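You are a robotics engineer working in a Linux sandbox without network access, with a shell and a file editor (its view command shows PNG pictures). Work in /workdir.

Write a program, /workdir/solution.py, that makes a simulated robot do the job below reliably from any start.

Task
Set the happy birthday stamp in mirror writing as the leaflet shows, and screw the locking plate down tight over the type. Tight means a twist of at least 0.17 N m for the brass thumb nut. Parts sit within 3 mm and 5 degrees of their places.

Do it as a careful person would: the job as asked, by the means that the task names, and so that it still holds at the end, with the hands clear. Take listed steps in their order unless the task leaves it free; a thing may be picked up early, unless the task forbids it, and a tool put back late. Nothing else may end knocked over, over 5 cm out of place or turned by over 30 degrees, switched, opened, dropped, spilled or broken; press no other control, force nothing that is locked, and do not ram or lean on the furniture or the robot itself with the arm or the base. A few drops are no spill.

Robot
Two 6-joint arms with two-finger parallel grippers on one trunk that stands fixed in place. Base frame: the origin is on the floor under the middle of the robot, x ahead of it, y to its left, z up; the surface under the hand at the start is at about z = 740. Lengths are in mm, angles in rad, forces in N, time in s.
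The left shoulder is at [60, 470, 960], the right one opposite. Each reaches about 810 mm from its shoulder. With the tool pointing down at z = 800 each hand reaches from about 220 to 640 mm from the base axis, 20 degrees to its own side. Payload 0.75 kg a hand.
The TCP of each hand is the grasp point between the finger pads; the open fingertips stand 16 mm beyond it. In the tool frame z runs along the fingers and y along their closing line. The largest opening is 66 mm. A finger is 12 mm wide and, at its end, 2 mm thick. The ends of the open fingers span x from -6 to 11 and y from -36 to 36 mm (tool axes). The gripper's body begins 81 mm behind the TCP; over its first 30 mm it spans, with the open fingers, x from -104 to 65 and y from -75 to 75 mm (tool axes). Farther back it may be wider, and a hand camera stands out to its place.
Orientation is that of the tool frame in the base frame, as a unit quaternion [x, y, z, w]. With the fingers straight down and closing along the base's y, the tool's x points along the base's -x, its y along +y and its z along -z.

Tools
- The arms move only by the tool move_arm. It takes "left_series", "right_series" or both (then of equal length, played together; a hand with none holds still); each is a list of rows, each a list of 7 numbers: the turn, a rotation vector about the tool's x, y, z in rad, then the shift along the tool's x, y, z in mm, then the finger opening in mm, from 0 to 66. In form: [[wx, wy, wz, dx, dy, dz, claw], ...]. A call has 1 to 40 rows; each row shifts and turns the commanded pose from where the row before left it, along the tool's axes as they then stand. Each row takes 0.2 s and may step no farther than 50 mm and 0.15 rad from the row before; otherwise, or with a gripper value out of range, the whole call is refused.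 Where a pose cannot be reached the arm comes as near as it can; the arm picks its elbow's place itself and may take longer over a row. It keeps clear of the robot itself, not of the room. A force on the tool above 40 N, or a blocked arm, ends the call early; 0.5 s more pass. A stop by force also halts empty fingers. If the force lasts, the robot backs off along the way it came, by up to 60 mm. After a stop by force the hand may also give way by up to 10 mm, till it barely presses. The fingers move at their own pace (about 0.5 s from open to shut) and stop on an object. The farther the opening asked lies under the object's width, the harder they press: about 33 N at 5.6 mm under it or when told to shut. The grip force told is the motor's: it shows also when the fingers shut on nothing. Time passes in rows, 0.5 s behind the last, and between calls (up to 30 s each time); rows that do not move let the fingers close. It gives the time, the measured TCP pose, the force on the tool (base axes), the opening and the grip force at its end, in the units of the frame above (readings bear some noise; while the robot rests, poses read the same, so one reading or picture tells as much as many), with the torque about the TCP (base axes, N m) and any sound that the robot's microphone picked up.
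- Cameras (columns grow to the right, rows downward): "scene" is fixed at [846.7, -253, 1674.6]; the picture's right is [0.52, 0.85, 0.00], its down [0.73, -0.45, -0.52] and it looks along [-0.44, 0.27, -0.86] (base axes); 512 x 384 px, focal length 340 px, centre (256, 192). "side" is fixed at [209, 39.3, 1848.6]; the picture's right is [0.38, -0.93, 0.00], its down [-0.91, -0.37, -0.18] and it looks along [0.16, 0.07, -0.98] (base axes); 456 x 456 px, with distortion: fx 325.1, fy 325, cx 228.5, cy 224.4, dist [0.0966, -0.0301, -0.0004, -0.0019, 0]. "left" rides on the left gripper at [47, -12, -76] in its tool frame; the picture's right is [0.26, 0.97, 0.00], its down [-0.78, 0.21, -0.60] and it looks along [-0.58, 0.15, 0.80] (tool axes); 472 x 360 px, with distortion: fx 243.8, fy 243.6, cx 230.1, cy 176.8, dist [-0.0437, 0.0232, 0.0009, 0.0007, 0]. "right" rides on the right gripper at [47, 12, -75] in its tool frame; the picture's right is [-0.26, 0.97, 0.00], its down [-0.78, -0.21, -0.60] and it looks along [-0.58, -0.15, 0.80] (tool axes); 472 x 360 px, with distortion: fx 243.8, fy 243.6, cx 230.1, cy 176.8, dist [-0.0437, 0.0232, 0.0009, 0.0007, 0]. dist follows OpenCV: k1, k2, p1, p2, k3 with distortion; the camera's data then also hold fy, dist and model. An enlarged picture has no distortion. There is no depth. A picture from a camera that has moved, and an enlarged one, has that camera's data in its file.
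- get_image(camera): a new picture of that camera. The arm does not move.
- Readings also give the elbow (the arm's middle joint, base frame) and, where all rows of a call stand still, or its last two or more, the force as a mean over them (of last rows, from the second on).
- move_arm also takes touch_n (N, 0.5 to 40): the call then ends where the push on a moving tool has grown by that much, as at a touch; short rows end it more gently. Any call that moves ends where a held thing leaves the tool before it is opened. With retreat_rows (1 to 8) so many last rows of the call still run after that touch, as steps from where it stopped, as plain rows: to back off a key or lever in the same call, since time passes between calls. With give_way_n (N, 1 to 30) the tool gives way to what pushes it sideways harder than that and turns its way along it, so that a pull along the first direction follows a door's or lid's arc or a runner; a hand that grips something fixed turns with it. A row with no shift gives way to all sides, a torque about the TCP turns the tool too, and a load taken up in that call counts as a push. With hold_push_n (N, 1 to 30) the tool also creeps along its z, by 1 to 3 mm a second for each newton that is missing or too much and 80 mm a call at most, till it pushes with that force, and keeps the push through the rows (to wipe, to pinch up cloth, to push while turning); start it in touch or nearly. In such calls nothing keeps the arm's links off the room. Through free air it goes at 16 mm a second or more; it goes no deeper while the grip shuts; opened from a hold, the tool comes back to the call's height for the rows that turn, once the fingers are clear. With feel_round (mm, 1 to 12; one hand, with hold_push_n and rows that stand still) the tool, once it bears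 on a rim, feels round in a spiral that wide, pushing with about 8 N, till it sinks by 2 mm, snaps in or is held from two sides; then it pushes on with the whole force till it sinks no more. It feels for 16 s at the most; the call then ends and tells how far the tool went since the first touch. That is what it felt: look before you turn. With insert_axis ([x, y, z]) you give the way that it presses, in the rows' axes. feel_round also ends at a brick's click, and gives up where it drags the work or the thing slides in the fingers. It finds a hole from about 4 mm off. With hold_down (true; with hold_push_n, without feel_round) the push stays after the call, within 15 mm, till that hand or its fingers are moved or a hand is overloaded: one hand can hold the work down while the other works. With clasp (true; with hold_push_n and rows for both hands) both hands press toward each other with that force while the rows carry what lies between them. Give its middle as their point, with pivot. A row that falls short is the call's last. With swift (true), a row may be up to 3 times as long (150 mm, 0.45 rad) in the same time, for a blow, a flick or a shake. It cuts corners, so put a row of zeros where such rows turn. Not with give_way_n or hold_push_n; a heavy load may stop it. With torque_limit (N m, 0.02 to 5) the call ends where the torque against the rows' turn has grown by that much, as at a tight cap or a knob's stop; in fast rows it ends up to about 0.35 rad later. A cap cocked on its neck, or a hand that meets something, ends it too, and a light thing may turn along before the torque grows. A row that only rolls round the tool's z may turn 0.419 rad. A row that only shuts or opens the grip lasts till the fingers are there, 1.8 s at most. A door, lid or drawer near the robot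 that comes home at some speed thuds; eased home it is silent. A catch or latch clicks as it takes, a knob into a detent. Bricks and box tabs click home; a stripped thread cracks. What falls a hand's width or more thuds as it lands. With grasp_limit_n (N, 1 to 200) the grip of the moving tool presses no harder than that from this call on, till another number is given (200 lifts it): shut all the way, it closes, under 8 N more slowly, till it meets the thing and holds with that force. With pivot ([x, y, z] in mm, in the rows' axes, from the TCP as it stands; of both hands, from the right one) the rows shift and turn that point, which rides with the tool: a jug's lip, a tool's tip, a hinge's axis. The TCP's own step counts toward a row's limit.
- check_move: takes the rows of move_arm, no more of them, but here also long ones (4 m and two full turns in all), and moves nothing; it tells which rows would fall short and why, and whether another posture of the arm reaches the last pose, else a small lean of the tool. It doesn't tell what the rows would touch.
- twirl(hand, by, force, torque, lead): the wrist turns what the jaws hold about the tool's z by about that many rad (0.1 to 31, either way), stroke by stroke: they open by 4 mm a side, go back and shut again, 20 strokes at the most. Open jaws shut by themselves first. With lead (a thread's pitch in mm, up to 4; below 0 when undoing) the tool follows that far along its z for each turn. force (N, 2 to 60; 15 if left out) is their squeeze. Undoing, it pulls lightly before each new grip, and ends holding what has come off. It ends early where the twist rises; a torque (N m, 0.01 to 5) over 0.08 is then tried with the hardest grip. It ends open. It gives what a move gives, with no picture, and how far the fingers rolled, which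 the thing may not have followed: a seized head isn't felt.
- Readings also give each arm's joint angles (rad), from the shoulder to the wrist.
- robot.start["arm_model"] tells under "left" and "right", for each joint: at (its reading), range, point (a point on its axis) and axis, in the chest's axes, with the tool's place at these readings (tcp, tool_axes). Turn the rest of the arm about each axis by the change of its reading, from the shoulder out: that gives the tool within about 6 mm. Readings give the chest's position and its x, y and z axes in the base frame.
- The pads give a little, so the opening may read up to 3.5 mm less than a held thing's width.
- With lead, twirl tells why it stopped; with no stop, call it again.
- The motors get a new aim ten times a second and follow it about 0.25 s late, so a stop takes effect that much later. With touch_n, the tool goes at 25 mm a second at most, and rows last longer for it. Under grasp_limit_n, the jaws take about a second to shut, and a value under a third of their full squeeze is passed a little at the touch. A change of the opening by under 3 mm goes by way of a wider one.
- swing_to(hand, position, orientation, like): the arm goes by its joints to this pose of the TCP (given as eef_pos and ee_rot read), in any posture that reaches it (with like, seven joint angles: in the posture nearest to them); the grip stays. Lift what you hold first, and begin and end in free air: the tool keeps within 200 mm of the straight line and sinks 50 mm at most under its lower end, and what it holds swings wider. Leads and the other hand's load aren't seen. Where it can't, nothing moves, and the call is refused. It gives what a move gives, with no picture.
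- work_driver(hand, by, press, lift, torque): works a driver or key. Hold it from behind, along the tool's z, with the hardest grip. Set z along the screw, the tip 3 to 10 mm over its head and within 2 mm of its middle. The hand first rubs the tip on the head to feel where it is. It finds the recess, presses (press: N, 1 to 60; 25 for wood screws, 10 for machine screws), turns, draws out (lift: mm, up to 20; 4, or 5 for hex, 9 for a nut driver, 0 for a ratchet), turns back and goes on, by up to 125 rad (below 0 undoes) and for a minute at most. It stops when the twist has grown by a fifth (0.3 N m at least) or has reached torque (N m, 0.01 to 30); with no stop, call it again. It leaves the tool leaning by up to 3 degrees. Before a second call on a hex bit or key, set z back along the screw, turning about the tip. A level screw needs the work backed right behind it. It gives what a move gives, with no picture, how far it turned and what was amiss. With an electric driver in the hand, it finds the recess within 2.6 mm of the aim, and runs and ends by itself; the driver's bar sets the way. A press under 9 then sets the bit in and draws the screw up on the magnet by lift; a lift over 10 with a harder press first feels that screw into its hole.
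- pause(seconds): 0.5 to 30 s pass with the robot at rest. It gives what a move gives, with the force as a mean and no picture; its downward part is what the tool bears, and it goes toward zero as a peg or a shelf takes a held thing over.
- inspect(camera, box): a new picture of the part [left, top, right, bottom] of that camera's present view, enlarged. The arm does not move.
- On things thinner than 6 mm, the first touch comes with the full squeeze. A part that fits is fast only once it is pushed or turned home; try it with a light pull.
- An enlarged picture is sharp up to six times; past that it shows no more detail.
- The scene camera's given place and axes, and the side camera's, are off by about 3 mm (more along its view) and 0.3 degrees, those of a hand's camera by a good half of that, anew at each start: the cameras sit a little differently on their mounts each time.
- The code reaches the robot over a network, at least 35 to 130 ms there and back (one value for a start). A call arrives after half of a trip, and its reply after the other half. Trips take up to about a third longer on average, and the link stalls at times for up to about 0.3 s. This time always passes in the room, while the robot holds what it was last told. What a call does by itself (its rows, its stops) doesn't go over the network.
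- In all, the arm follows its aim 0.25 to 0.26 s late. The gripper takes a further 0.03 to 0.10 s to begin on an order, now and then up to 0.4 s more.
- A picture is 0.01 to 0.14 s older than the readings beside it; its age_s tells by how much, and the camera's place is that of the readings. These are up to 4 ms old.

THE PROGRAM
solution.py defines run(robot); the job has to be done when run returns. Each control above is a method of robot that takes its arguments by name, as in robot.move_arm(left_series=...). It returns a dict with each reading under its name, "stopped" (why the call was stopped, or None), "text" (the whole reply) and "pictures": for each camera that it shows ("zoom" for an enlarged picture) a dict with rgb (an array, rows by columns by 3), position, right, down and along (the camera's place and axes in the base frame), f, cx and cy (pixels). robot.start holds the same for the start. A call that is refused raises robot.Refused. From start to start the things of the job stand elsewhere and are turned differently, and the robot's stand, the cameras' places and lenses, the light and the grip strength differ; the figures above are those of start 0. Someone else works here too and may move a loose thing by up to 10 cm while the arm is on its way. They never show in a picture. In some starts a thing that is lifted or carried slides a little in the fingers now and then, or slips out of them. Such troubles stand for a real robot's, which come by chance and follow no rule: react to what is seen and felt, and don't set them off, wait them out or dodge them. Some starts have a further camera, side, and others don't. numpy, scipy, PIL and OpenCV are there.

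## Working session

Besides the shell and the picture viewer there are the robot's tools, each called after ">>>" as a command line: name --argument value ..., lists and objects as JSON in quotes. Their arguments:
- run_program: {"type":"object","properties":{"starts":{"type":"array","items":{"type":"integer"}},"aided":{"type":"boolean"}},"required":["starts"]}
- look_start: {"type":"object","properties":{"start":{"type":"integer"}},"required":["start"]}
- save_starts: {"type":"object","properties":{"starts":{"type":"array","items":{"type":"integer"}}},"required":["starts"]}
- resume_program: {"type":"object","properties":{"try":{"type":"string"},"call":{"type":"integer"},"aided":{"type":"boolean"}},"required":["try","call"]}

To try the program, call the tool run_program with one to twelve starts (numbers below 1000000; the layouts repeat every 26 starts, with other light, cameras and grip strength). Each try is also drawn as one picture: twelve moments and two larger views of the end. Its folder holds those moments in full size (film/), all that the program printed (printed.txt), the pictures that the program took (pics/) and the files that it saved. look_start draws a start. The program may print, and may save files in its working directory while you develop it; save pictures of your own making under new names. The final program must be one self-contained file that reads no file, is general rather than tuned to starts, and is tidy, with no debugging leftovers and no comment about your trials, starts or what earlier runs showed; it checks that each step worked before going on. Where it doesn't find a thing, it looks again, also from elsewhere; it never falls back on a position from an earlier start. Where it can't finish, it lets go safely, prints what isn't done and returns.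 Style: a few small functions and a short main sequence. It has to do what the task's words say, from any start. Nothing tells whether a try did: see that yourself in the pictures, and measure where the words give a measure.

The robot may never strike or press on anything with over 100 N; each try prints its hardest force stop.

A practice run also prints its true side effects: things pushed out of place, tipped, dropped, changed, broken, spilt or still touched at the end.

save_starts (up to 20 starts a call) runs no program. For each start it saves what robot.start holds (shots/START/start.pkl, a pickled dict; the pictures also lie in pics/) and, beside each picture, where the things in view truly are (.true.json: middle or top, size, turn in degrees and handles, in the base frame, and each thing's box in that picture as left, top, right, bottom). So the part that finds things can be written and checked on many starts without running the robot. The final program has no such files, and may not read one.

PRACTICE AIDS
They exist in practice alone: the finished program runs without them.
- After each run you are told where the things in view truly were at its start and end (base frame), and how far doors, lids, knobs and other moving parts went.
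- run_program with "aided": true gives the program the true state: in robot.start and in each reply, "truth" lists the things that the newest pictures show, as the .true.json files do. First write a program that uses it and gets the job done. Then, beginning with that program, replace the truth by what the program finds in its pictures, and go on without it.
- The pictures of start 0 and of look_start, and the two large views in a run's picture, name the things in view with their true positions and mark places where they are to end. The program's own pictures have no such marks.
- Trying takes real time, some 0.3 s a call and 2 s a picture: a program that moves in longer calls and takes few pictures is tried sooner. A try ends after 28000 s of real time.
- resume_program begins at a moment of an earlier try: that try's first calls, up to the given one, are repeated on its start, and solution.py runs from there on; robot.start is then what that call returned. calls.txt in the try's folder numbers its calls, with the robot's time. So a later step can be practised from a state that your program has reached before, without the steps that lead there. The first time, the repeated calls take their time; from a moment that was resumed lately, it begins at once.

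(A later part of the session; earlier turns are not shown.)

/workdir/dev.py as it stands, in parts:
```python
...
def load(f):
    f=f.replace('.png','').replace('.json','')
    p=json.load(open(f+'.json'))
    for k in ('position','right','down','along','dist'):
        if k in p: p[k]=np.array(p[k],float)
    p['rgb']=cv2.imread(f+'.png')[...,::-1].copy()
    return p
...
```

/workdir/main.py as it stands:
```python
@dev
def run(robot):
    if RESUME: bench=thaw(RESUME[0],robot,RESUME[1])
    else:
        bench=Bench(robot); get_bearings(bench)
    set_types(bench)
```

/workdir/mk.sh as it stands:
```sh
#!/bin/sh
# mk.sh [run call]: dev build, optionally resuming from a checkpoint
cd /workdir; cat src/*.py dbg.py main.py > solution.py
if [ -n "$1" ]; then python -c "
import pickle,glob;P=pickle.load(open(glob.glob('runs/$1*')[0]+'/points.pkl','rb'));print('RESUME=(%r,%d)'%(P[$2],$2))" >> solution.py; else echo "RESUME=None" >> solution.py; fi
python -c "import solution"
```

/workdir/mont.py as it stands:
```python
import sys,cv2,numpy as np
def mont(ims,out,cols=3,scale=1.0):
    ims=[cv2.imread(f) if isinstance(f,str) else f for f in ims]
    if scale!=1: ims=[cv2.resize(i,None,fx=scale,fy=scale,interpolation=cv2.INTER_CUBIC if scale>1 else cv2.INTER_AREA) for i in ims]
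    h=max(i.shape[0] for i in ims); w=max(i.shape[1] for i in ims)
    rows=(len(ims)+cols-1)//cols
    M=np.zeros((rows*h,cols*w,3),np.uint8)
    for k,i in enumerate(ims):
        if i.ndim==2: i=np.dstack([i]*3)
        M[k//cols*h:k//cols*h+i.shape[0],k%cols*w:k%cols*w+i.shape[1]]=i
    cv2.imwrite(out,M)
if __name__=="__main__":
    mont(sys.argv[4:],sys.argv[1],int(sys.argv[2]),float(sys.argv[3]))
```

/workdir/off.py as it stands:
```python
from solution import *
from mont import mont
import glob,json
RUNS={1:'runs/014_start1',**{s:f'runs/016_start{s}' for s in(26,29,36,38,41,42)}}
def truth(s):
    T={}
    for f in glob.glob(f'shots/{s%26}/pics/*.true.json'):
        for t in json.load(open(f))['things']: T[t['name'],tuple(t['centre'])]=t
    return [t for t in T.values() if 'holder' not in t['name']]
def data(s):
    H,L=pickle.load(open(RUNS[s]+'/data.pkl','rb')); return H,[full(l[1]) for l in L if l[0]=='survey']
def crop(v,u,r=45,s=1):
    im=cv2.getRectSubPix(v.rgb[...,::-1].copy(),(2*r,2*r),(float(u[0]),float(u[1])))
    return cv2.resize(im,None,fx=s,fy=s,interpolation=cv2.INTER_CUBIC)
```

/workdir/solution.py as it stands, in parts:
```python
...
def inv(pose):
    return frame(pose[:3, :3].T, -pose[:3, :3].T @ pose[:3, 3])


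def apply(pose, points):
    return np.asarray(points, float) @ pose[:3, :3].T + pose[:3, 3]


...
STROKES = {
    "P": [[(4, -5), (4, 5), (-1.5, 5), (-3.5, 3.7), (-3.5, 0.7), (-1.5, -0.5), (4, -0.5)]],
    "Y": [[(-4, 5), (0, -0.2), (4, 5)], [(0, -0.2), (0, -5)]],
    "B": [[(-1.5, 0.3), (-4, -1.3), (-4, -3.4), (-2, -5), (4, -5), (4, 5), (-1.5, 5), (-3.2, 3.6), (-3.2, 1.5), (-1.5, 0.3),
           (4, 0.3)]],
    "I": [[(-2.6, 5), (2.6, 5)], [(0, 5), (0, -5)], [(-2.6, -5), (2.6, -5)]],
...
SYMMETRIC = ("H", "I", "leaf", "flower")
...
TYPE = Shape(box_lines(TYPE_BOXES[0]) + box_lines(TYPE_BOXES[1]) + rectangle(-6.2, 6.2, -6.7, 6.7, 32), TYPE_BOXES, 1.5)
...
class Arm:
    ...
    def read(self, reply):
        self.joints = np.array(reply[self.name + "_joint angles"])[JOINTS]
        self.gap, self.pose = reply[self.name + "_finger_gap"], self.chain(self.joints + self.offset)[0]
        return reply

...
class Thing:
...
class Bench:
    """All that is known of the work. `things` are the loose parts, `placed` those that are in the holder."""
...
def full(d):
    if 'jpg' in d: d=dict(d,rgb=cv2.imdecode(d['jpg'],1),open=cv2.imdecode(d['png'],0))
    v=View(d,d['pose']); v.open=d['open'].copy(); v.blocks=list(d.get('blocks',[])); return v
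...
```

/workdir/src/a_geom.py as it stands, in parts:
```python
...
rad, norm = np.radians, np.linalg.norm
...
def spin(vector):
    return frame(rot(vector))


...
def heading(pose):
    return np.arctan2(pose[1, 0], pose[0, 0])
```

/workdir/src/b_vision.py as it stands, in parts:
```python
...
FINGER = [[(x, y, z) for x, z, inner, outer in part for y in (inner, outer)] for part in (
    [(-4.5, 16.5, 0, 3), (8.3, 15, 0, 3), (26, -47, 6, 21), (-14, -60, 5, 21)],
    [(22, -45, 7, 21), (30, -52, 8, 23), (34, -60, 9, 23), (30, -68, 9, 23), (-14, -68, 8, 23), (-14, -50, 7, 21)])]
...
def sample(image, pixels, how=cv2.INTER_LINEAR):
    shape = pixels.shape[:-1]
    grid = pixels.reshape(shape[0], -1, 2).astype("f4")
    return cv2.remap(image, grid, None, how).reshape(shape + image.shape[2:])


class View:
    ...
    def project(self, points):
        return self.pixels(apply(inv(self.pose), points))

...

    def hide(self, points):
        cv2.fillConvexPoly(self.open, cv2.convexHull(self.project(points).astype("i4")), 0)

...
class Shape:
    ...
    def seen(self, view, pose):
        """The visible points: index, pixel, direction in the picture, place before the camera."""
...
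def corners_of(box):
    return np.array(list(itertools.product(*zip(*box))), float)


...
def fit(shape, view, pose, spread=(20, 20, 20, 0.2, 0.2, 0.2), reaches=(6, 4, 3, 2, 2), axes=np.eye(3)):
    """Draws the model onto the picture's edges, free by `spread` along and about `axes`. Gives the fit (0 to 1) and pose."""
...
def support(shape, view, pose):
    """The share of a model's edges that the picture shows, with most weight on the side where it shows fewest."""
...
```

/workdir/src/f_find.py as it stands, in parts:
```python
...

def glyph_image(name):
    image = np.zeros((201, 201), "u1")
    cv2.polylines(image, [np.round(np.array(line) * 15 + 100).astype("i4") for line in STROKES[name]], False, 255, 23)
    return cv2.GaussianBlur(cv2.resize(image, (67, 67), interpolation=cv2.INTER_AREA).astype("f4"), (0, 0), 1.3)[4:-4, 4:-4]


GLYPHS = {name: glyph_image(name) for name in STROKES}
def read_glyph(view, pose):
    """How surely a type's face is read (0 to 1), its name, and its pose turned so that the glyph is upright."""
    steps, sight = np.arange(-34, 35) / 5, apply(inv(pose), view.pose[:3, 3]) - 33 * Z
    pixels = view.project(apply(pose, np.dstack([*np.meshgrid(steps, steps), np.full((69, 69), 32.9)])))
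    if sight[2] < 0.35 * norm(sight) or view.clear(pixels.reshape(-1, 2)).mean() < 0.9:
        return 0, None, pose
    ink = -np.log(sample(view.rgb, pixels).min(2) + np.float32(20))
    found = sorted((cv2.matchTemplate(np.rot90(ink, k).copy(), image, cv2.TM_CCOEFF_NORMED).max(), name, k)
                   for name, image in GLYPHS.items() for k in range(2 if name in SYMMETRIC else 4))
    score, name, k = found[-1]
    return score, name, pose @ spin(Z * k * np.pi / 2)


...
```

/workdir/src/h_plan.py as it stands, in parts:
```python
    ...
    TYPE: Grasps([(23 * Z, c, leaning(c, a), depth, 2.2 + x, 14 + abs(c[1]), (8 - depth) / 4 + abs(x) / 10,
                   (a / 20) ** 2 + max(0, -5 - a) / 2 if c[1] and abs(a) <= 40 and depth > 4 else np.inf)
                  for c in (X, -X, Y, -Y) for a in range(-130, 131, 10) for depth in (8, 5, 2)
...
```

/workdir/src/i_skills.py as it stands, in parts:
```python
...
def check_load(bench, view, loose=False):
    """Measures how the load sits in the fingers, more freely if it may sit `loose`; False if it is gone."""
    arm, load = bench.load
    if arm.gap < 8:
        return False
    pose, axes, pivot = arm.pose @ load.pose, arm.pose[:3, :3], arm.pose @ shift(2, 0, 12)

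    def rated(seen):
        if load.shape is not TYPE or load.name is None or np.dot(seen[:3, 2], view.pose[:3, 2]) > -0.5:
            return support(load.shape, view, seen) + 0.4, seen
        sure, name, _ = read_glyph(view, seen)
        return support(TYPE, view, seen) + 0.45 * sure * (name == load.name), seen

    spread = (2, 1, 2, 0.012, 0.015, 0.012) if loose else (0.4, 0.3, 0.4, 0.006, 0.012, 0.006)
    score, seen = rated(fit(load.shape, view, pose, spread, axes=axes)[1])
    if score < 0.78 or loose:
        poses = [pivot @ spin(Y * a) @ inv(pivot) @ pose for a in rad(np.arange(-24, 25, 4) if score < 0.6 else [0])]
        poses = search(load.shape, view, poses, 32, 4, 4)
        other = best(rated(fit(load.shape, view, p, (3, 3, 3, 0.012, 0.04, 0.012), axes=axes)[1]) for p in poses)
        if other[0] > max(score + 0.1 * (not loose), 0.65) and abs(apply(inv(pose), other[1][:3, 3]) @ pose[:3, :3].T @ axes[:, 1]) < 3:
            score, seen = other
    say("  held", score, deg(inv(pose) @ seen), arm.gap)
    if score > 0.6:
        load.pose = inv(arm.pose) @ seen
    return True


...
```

View /workdir/v/a.png

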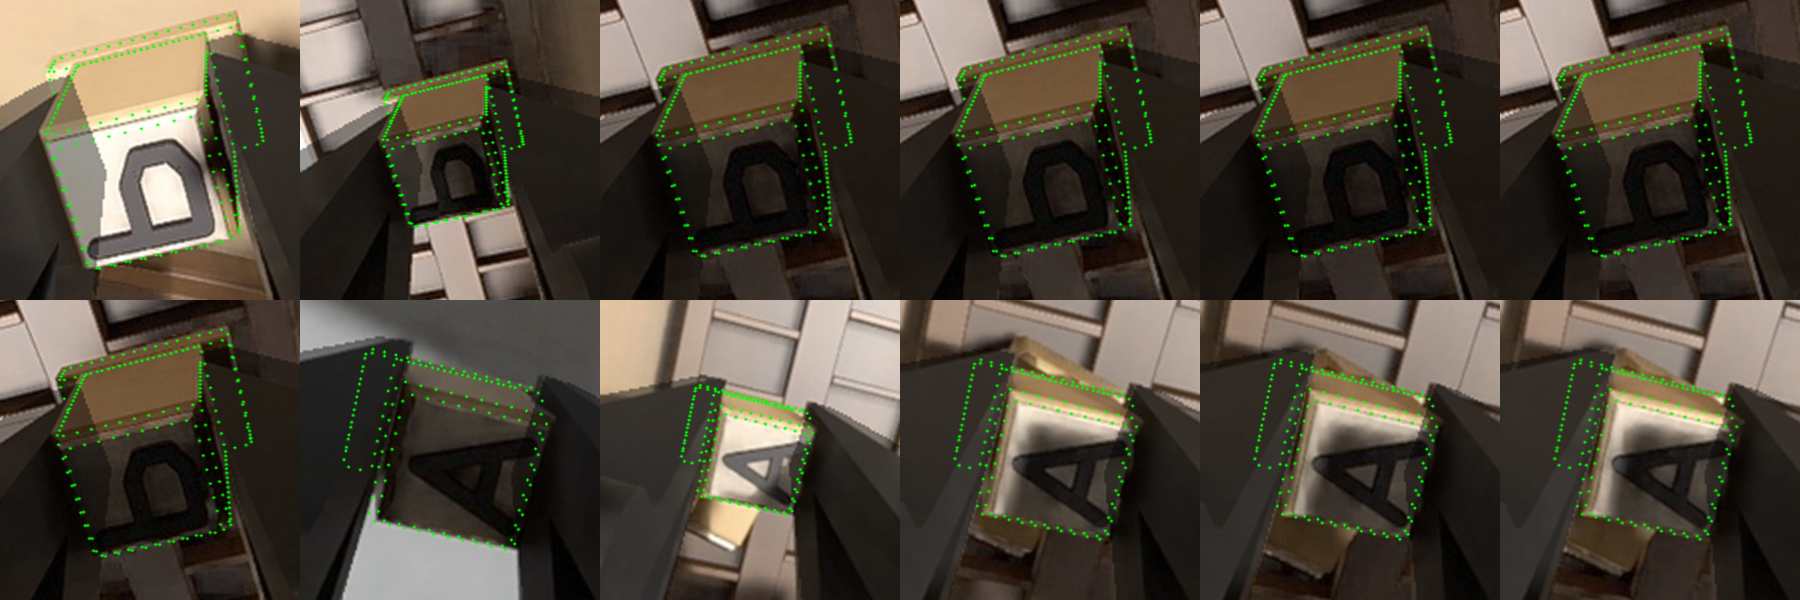

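```bash
cd /workdir && python - <<'E'
s=open('src/h_plan.py').read()
s=s.replace("max(0, -5 - a) / 2","max(0, a - 5) / 2")
open('src/h_plan.py','w').write(s)
s=open('src/b_vision.py').read()
s=s.replace('''    def hide(self, points):
        cv2.fillConvexPoly(self.open, cv2.convexHull(self.project(points).astype("i4")), 0)''','''    def hide(self, points, hidden=True):
        cv2.fillConvexPoly(self.open, cv2.convexHull(self.project(points).astype("i4")), int(not hidden))''')
open('src/b_vision.py','w').write(s)
s=open('src/i_skills.py').read()
s=s.replace('''    def rated(seen):
        if load.shape is not TYPE or load.name is None or np.dot(seen[:3, 2], view.pose[:3, 2]) > -0.5:
            return support(load.shape, view, seen) + 0.4, seen
        sure, name, _ = read_glyph(view, seen)
        return support(TYPE, view, seen) + 0.45 * sure * (name == load.name), seen
''','''    if load.shape is TYPE:
        view.hide(apply(pose, corners_of([(-9, -8, 8), (9, 8, 34)])), False)

    def rated(score, seen):
        sure, name, _ = read_glyph(view, seen) if load.shape is TYPE and load.name else (0, None, None)
        return score * (min(1, sure / 0.65) * (name == load.name) if name else 1), seen
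''')
s=s.replace("rated(fit(load.shape, view, pose, spread, axes=axes)[1])","rated(*fit(load.shape, view, pose, spread, axes=axes))")
s=s.replace("rated(fit(load.shape, view, p, (3, 3, 3, 0.012, 0.04, 0.012), axes=axes)[1])","rated(*fit(load.shape, view, p, (3, 3, 3, 0.012, 0.04, 0.012), axes=axes))")
s=s.replace("if score < 0.78 or loose","if score < 0.45 or loose").replace("if score < 0.6 else [0]","if score < 0.45 else [0]").replace("(not loose), 0.65)","(not loose), 0.5)").replace("    if score > 0.6:\n        load","    if score > 0.45:\n        load")
open('src/i_skills.py','w').write(s)
s=open('src/f_find.py').read()
s=s.replace('''def glyph_image(name):''','''def sharpened(image):
    return cv2.GaussianBlur(image, (0, 0), 1) - 0.8 * cv2.GaussianBlur(image, (0, 0), SG)


SG = 7


def glyph_image(name):''')
s=s.replace('''cv2.GaussianBlur(cv2.resize(image, (67, 67), interpolation=cv2.INTER_AREA).astype("f4"), (0, 0), 1.3)[4:-4, 4:-4]''','''sharpened(cv2.resize(image, (67, 67), interpolation=cv2.INTER_AREA).astype("f4"))[4:-4, 4:-4]''')
s=s.replace("ink = -np.log(sample(view.rgb, pixels).min(2) + np.float32(20))","ink = sharpened(-np.log(sample(view.rgb, pixels).min(2) + np.float32(10)))")
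open('src/f_find.py','w').write(s)
E
./mk.sh; cat > an21.py <<'E'
from off import *
import solution as S
L=pickle.load(open('runs/017_start0/data.pkl','rb'))
st=pickle.load(open('shots/0/start.pkl','rb'))
class R: start=st
b=Bench(R); ims=[]; D=[]
for h,nm,I in ((0,'P',(41,42,43,44,45,46,47)),(1,'A',(54,55,56,57,58))):
  arm=b.arms[h]; th=None
  for i in I:
    v=full(L[i][1]); arm.pose=v.pose@inv(arm.mount); arm.gap=13.9; v.open[3:-3,3:-3]=1
    for side, part in itertools.product((1, -1), FINGER): v.hide(apply(arm.pose, (part + Y * (arm.gap / 2 + 0.3)) * [1, side, 1]))
    first=th is None
    if first: th=Thing(TYPE,inv(arm.pose)@L[i][2][0][1],nm); b.load=(arm,th)
    check_load(b,v,first); print(i,TEXT[-1],read_glyph(v,arm.pose@th.pose)[0]); D.append((v,arm.pose@th.pose,nm))
for s in RUNS:
    H,V=data(s)
    for o in pickle.load(open(f'res18_{s}.pkl','rb')):
        if o[5]<15 and o[1] and o[0]>.35 and o[7][1]: D.append((V[o[3]],o[7][2],o[7][1]))
for sg in (3,5,7,12,100):
    S.SG=sg; G={n:glyph_image(n) for n in STROKES}; out=[]
    for v,pose,nm in D:
        steps=np.arange(-34,35)/5; px=v.project(apply(pose,np.dstack([*np.meshgrid(steps,steps),np.full((69,69),32.9)])))
        ink=sharpened(-np.log(sample(v.rgb,px).min(2)+np.float32(10)))
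        f={(n,k):cv2.matchTemplate(np.rot90(ink,k).copy(),g,cv2.TM_CCOEFF_NORMED).max() for n,g in G.items() for k in range(2 if n in SYMMETRIC else 4)}
        r=f.pop((nm,0)); out.append((r,max(f.values())))
    out=np.array(out); print(sg,out[:12,0].min(),np.percentile(out[12:,0],[0,2,10,50]),'margin',np.percentile(out[:,0]-out[:,1],[0,2,10]),'wrong max',out[:,1].max())
E
python an21.py
```

```text
41 [0 t0 c0]   held 0.68 [-0.83  0.17  2.05  0.14 -0.7  -0.09] 13.90 0.86039656
42 [0 t0 c0]   held 0.59 [-0.    0.03 -0.06  0.01  0.1  -0.07] 13.90 0.71055216
43 [0 t0 c0]   held 0.61 [ 0.07 -0.01 -0.22 -0.11 -0.25 -0.03] 13.90 0.7686443
44 [0 t0 c0]   held 0.65 [-0.01 -0.04 -0.22 -0.05  0.08 -0.07] 13.90 0.7930171
45 [0 t0 c0]   held 0.64 [ 0.04 -0.02 -0.03 -0.06  0.08  0.01] 13.90 0.7651272
46 [0 t0 c0]   held 0.62 [ 0.03 -0.02 -0.06  0.01  0.   -0.  ] 13.90 0.77282596
47 [0 t0 c0]   held 0.62 [ 0.02 -0.05 -0.02 -0.08 -0.04  0.02] 13.90 0.78151613
54 [0 t0 c0]   held 0.51 [ 0.07 -0.08 -0.66 -0.12 -1.01 -0.19] 13.90 0.76679015
55 [0 t0 c0]   held 0.57 [ 0.08  0.13  0.03 -0.04 -0.36  0.05] 13.90 0.6404274
56 [0 t0 c0]   held 0.52 [ 0.09 -0.06  0.08 -0.01 -0.19 -0.04] 13.90 0.7739405
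57 [0 t0 c0]   held 0.51 [ 0.01 -0.01  0.03 -0.04  0.01 -0.01] 13.90 0.7875294
58 [0 t0 c0]   held 0.54 [ 0.03 -0.02  0.05 -0.03 -0.06 -0.02] 13.90 0.7307147
3 0.55963194 [0.55 0.6  0.66 0.9 ] margin [0.08 0.1  0.12] wrong max 0.843688
5 0.63050395 [0.58 0.63 0.67 0.93] margin [0.08 0.1  0.11] wrong max 0.86015147
7 0.6404274 [0.63 0.68 0.71 0.95] margin [0.08 0.1  0.11] wrong max 0.8649116
12 0.6175979 [0.7  0.73 0.8  0.96] margin [0.05 0.1  0.12] wrong max 0.8606115
100 0.4655975 [0.72 0.8  0.85 0.96] margin [0.03 0.08 0.13] wrong max 0.84141797
```

```bash
cd /workdir && cat > an22.py <<'E'
from off import *
import collections
M=collections.defaultdict(list); SC=collections.defaultdict(list)
for s in RUNS:
    H,V=data(s)
    for o in pickle.load(open(f'res18_{s}.pkl','rb')):
        if o[5]<15 and o[1] and o[0]>.35 and o[7][1]:
            v,pose,nm=V[o[3]],o[7][2],o[7][1]; steps=np.arange(-34,35)/5; px=v.project(apply(pose,np.dstack([*np.meshgrid(steps,steps),np.full((69,69),32.9)])))
            ink=-np.log(sample(v.rgb,px).min(2)+np.float32(10)); M[nm].append(ink-ink.min()); SC[nm].append(read_glyph(v,pose)[0])
print({n:np.percentile(x,[0,50]).round(2).tolist() for n,x in SC.items()})
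u=lambda a:cv2.resize(cv2.normalize(a,None,0,255,cv2.NORM_MINMAX).astype('u1'),None,fx=2,fy=2)
mont([u(np.mean(M[n],0)[5:-5,5:-5]) for n in STROKES]+[u(GLYPHS[n]) for n in STROKES],'v/a.png',11)
E
python an22.py
```

```text
{'B': [0.95, 0.97], 'I': [0.93, 0.95], 'T': [0.95, 0.97], 'H': [0.9, 0.95], 'leaf': [0.68, 0.9], 'R': [0.88, 0.93], 'flower': [0.63, 0.7], 'P': [0.89, 0.96], 'A': [0.84, 0.94], 'Y': [0.92, 0.95], 'D': [0.94, 0.95]}
```

View /workdir/v/a.png

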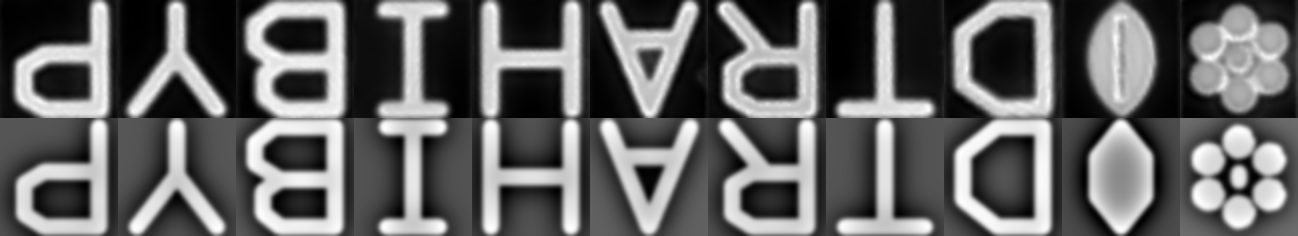

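```bash
cd /workdir && cat > an23.py <<'E'
from off import *
import collections
M=collections.defaultdict(list)
for s in RUNS:
    H,V=data(s)
    for o in pickle.load(open(f'res18_{s}.pkl','rb')):
        if o[5]<15 and o[1] and o[0]>.35 and o[7][1]:
            v,pose,nm=V[o[3]],o[7][2],o[7][1]
            if abs((np.degrees(heading(pose))-o[6]['yaw']+180)%360-180)>90: pose=pose@spin(Z*np.pi)
            c=apply(inv(pose),v.pose[:3,3]); c/=norm(c)
            a,z=np.meshgrid(np.arange(-34,35)/5,np.arange(30,6,-.2))
            for f,(sg,ax) in enumerate(((1,1),(-1,1),(1,0),(-1,0))):
                if c[ax]*sg>.2:
                    P=np.dstack([-a*sg,0*a+7.5*sg,z]) if ax else np.dstack([0*a+7*sg,a*sg,z])
                    im=sample(v.rgb,v.project(apply(pose,P))).astype(float); M[nm,f].append((c[ax]*sg,im/np.median(im)*150))
ims=[(np.average([m[1] for m in M[n,f]],0,[m[0]**4 for m in M[n,f]]).clip(0,255).astype('u1')[...,::-1] if M[n,f] else np.zeros((120,69,3),'u1')) for f in range(4) for n in STROKES]
mont(ims,'v/a.png',11,1.3)
E
python an23.py
```

```text
/workdir/an23.py:15: RuntimeWarning: divide by zero encountered in divide
  im=sample(v.rgb,v.project(apply(pose,P))).astype(float); M[nm,f].append((c[ax]*sg,im/np.median(im)*150))
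/workdir/an23.py:15: RuntimeWarning: invalid value encountered in divide
  im=sample(v.rgb,v.project(apply(pose,P))).astype(float); M[nm,f].append((c[ax]*sg,im/np.median(im)*150))
/workdir/an23.py:16: RuntimeWarning: invalid value encountered in cast
  ims=[(np.average([m[1] for m in M[n,f]],0,[m[0]**4 for m in M[n,f]]).clip(0,255).astype('u1')[...,::-1] if M[n,f] else np.zeros((120,69,3),'u1')) for f in range(4) for n in STROKES]
```

View /workdir/v/a.png

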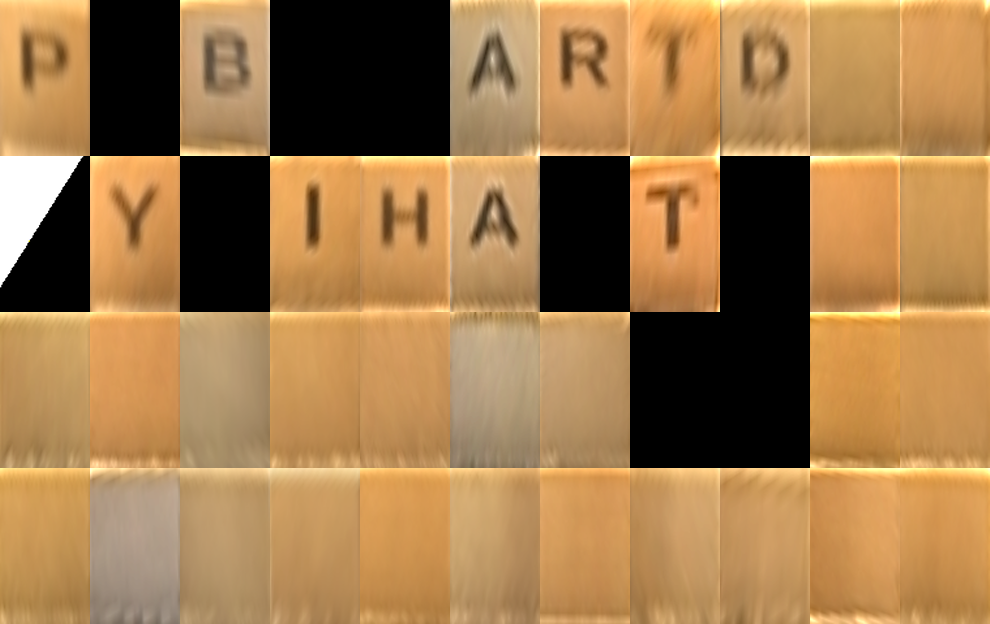

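```bash
cd /workdir; ls; wc -l src/*.py dbg.py main.py; ls runs
```

```text
an1.py
an10.py
an11.py
an12.py
an13.py
an14.py
an15.py
an16.py
an17.py
an18.py
an19.py
an2.py
an20.py
an21.py
an22.py
an23.py
an3.py
an4.py
an5.py
an6.py
an7.py
an8.py
an9.py
bposes.pkl
cal.pkl
dbg.py
dev.py
lib
main.py
mk.sh
mock.py
mont.py
o1.txt
o2.txt
off.py
pics
plantest.py
res18_1.pkl
res18_26.pkl
res18_29.pkl
res18_36.pkl
res18_38.pkl
res18_41.pkl
res18_42.pkl
runs
sh.py
shots
solution.py
src
start0
v
   54 src/a_geom.py
  228 src/b_vision.py
   38 src/c_things.py
  165 src/d_arm.py
   83 src/e_calib.py
   58 src/f_find.py
  126 src/g_world.py
  125 src/h_plan.py
  190 src/i_skills.py
   78 src/j_main.py
   46 dbg.py
    6 main.py
 1197 total
003_start0
005_start0
006_start0
006_start26
006_start5
007_start0
008_start0
008_start26
008_start52
008_start78
009_start52
012_start0
014_start1
016_start26
016_start29
016_start36
016_start38
016_start41
016_start42
017_start0
```

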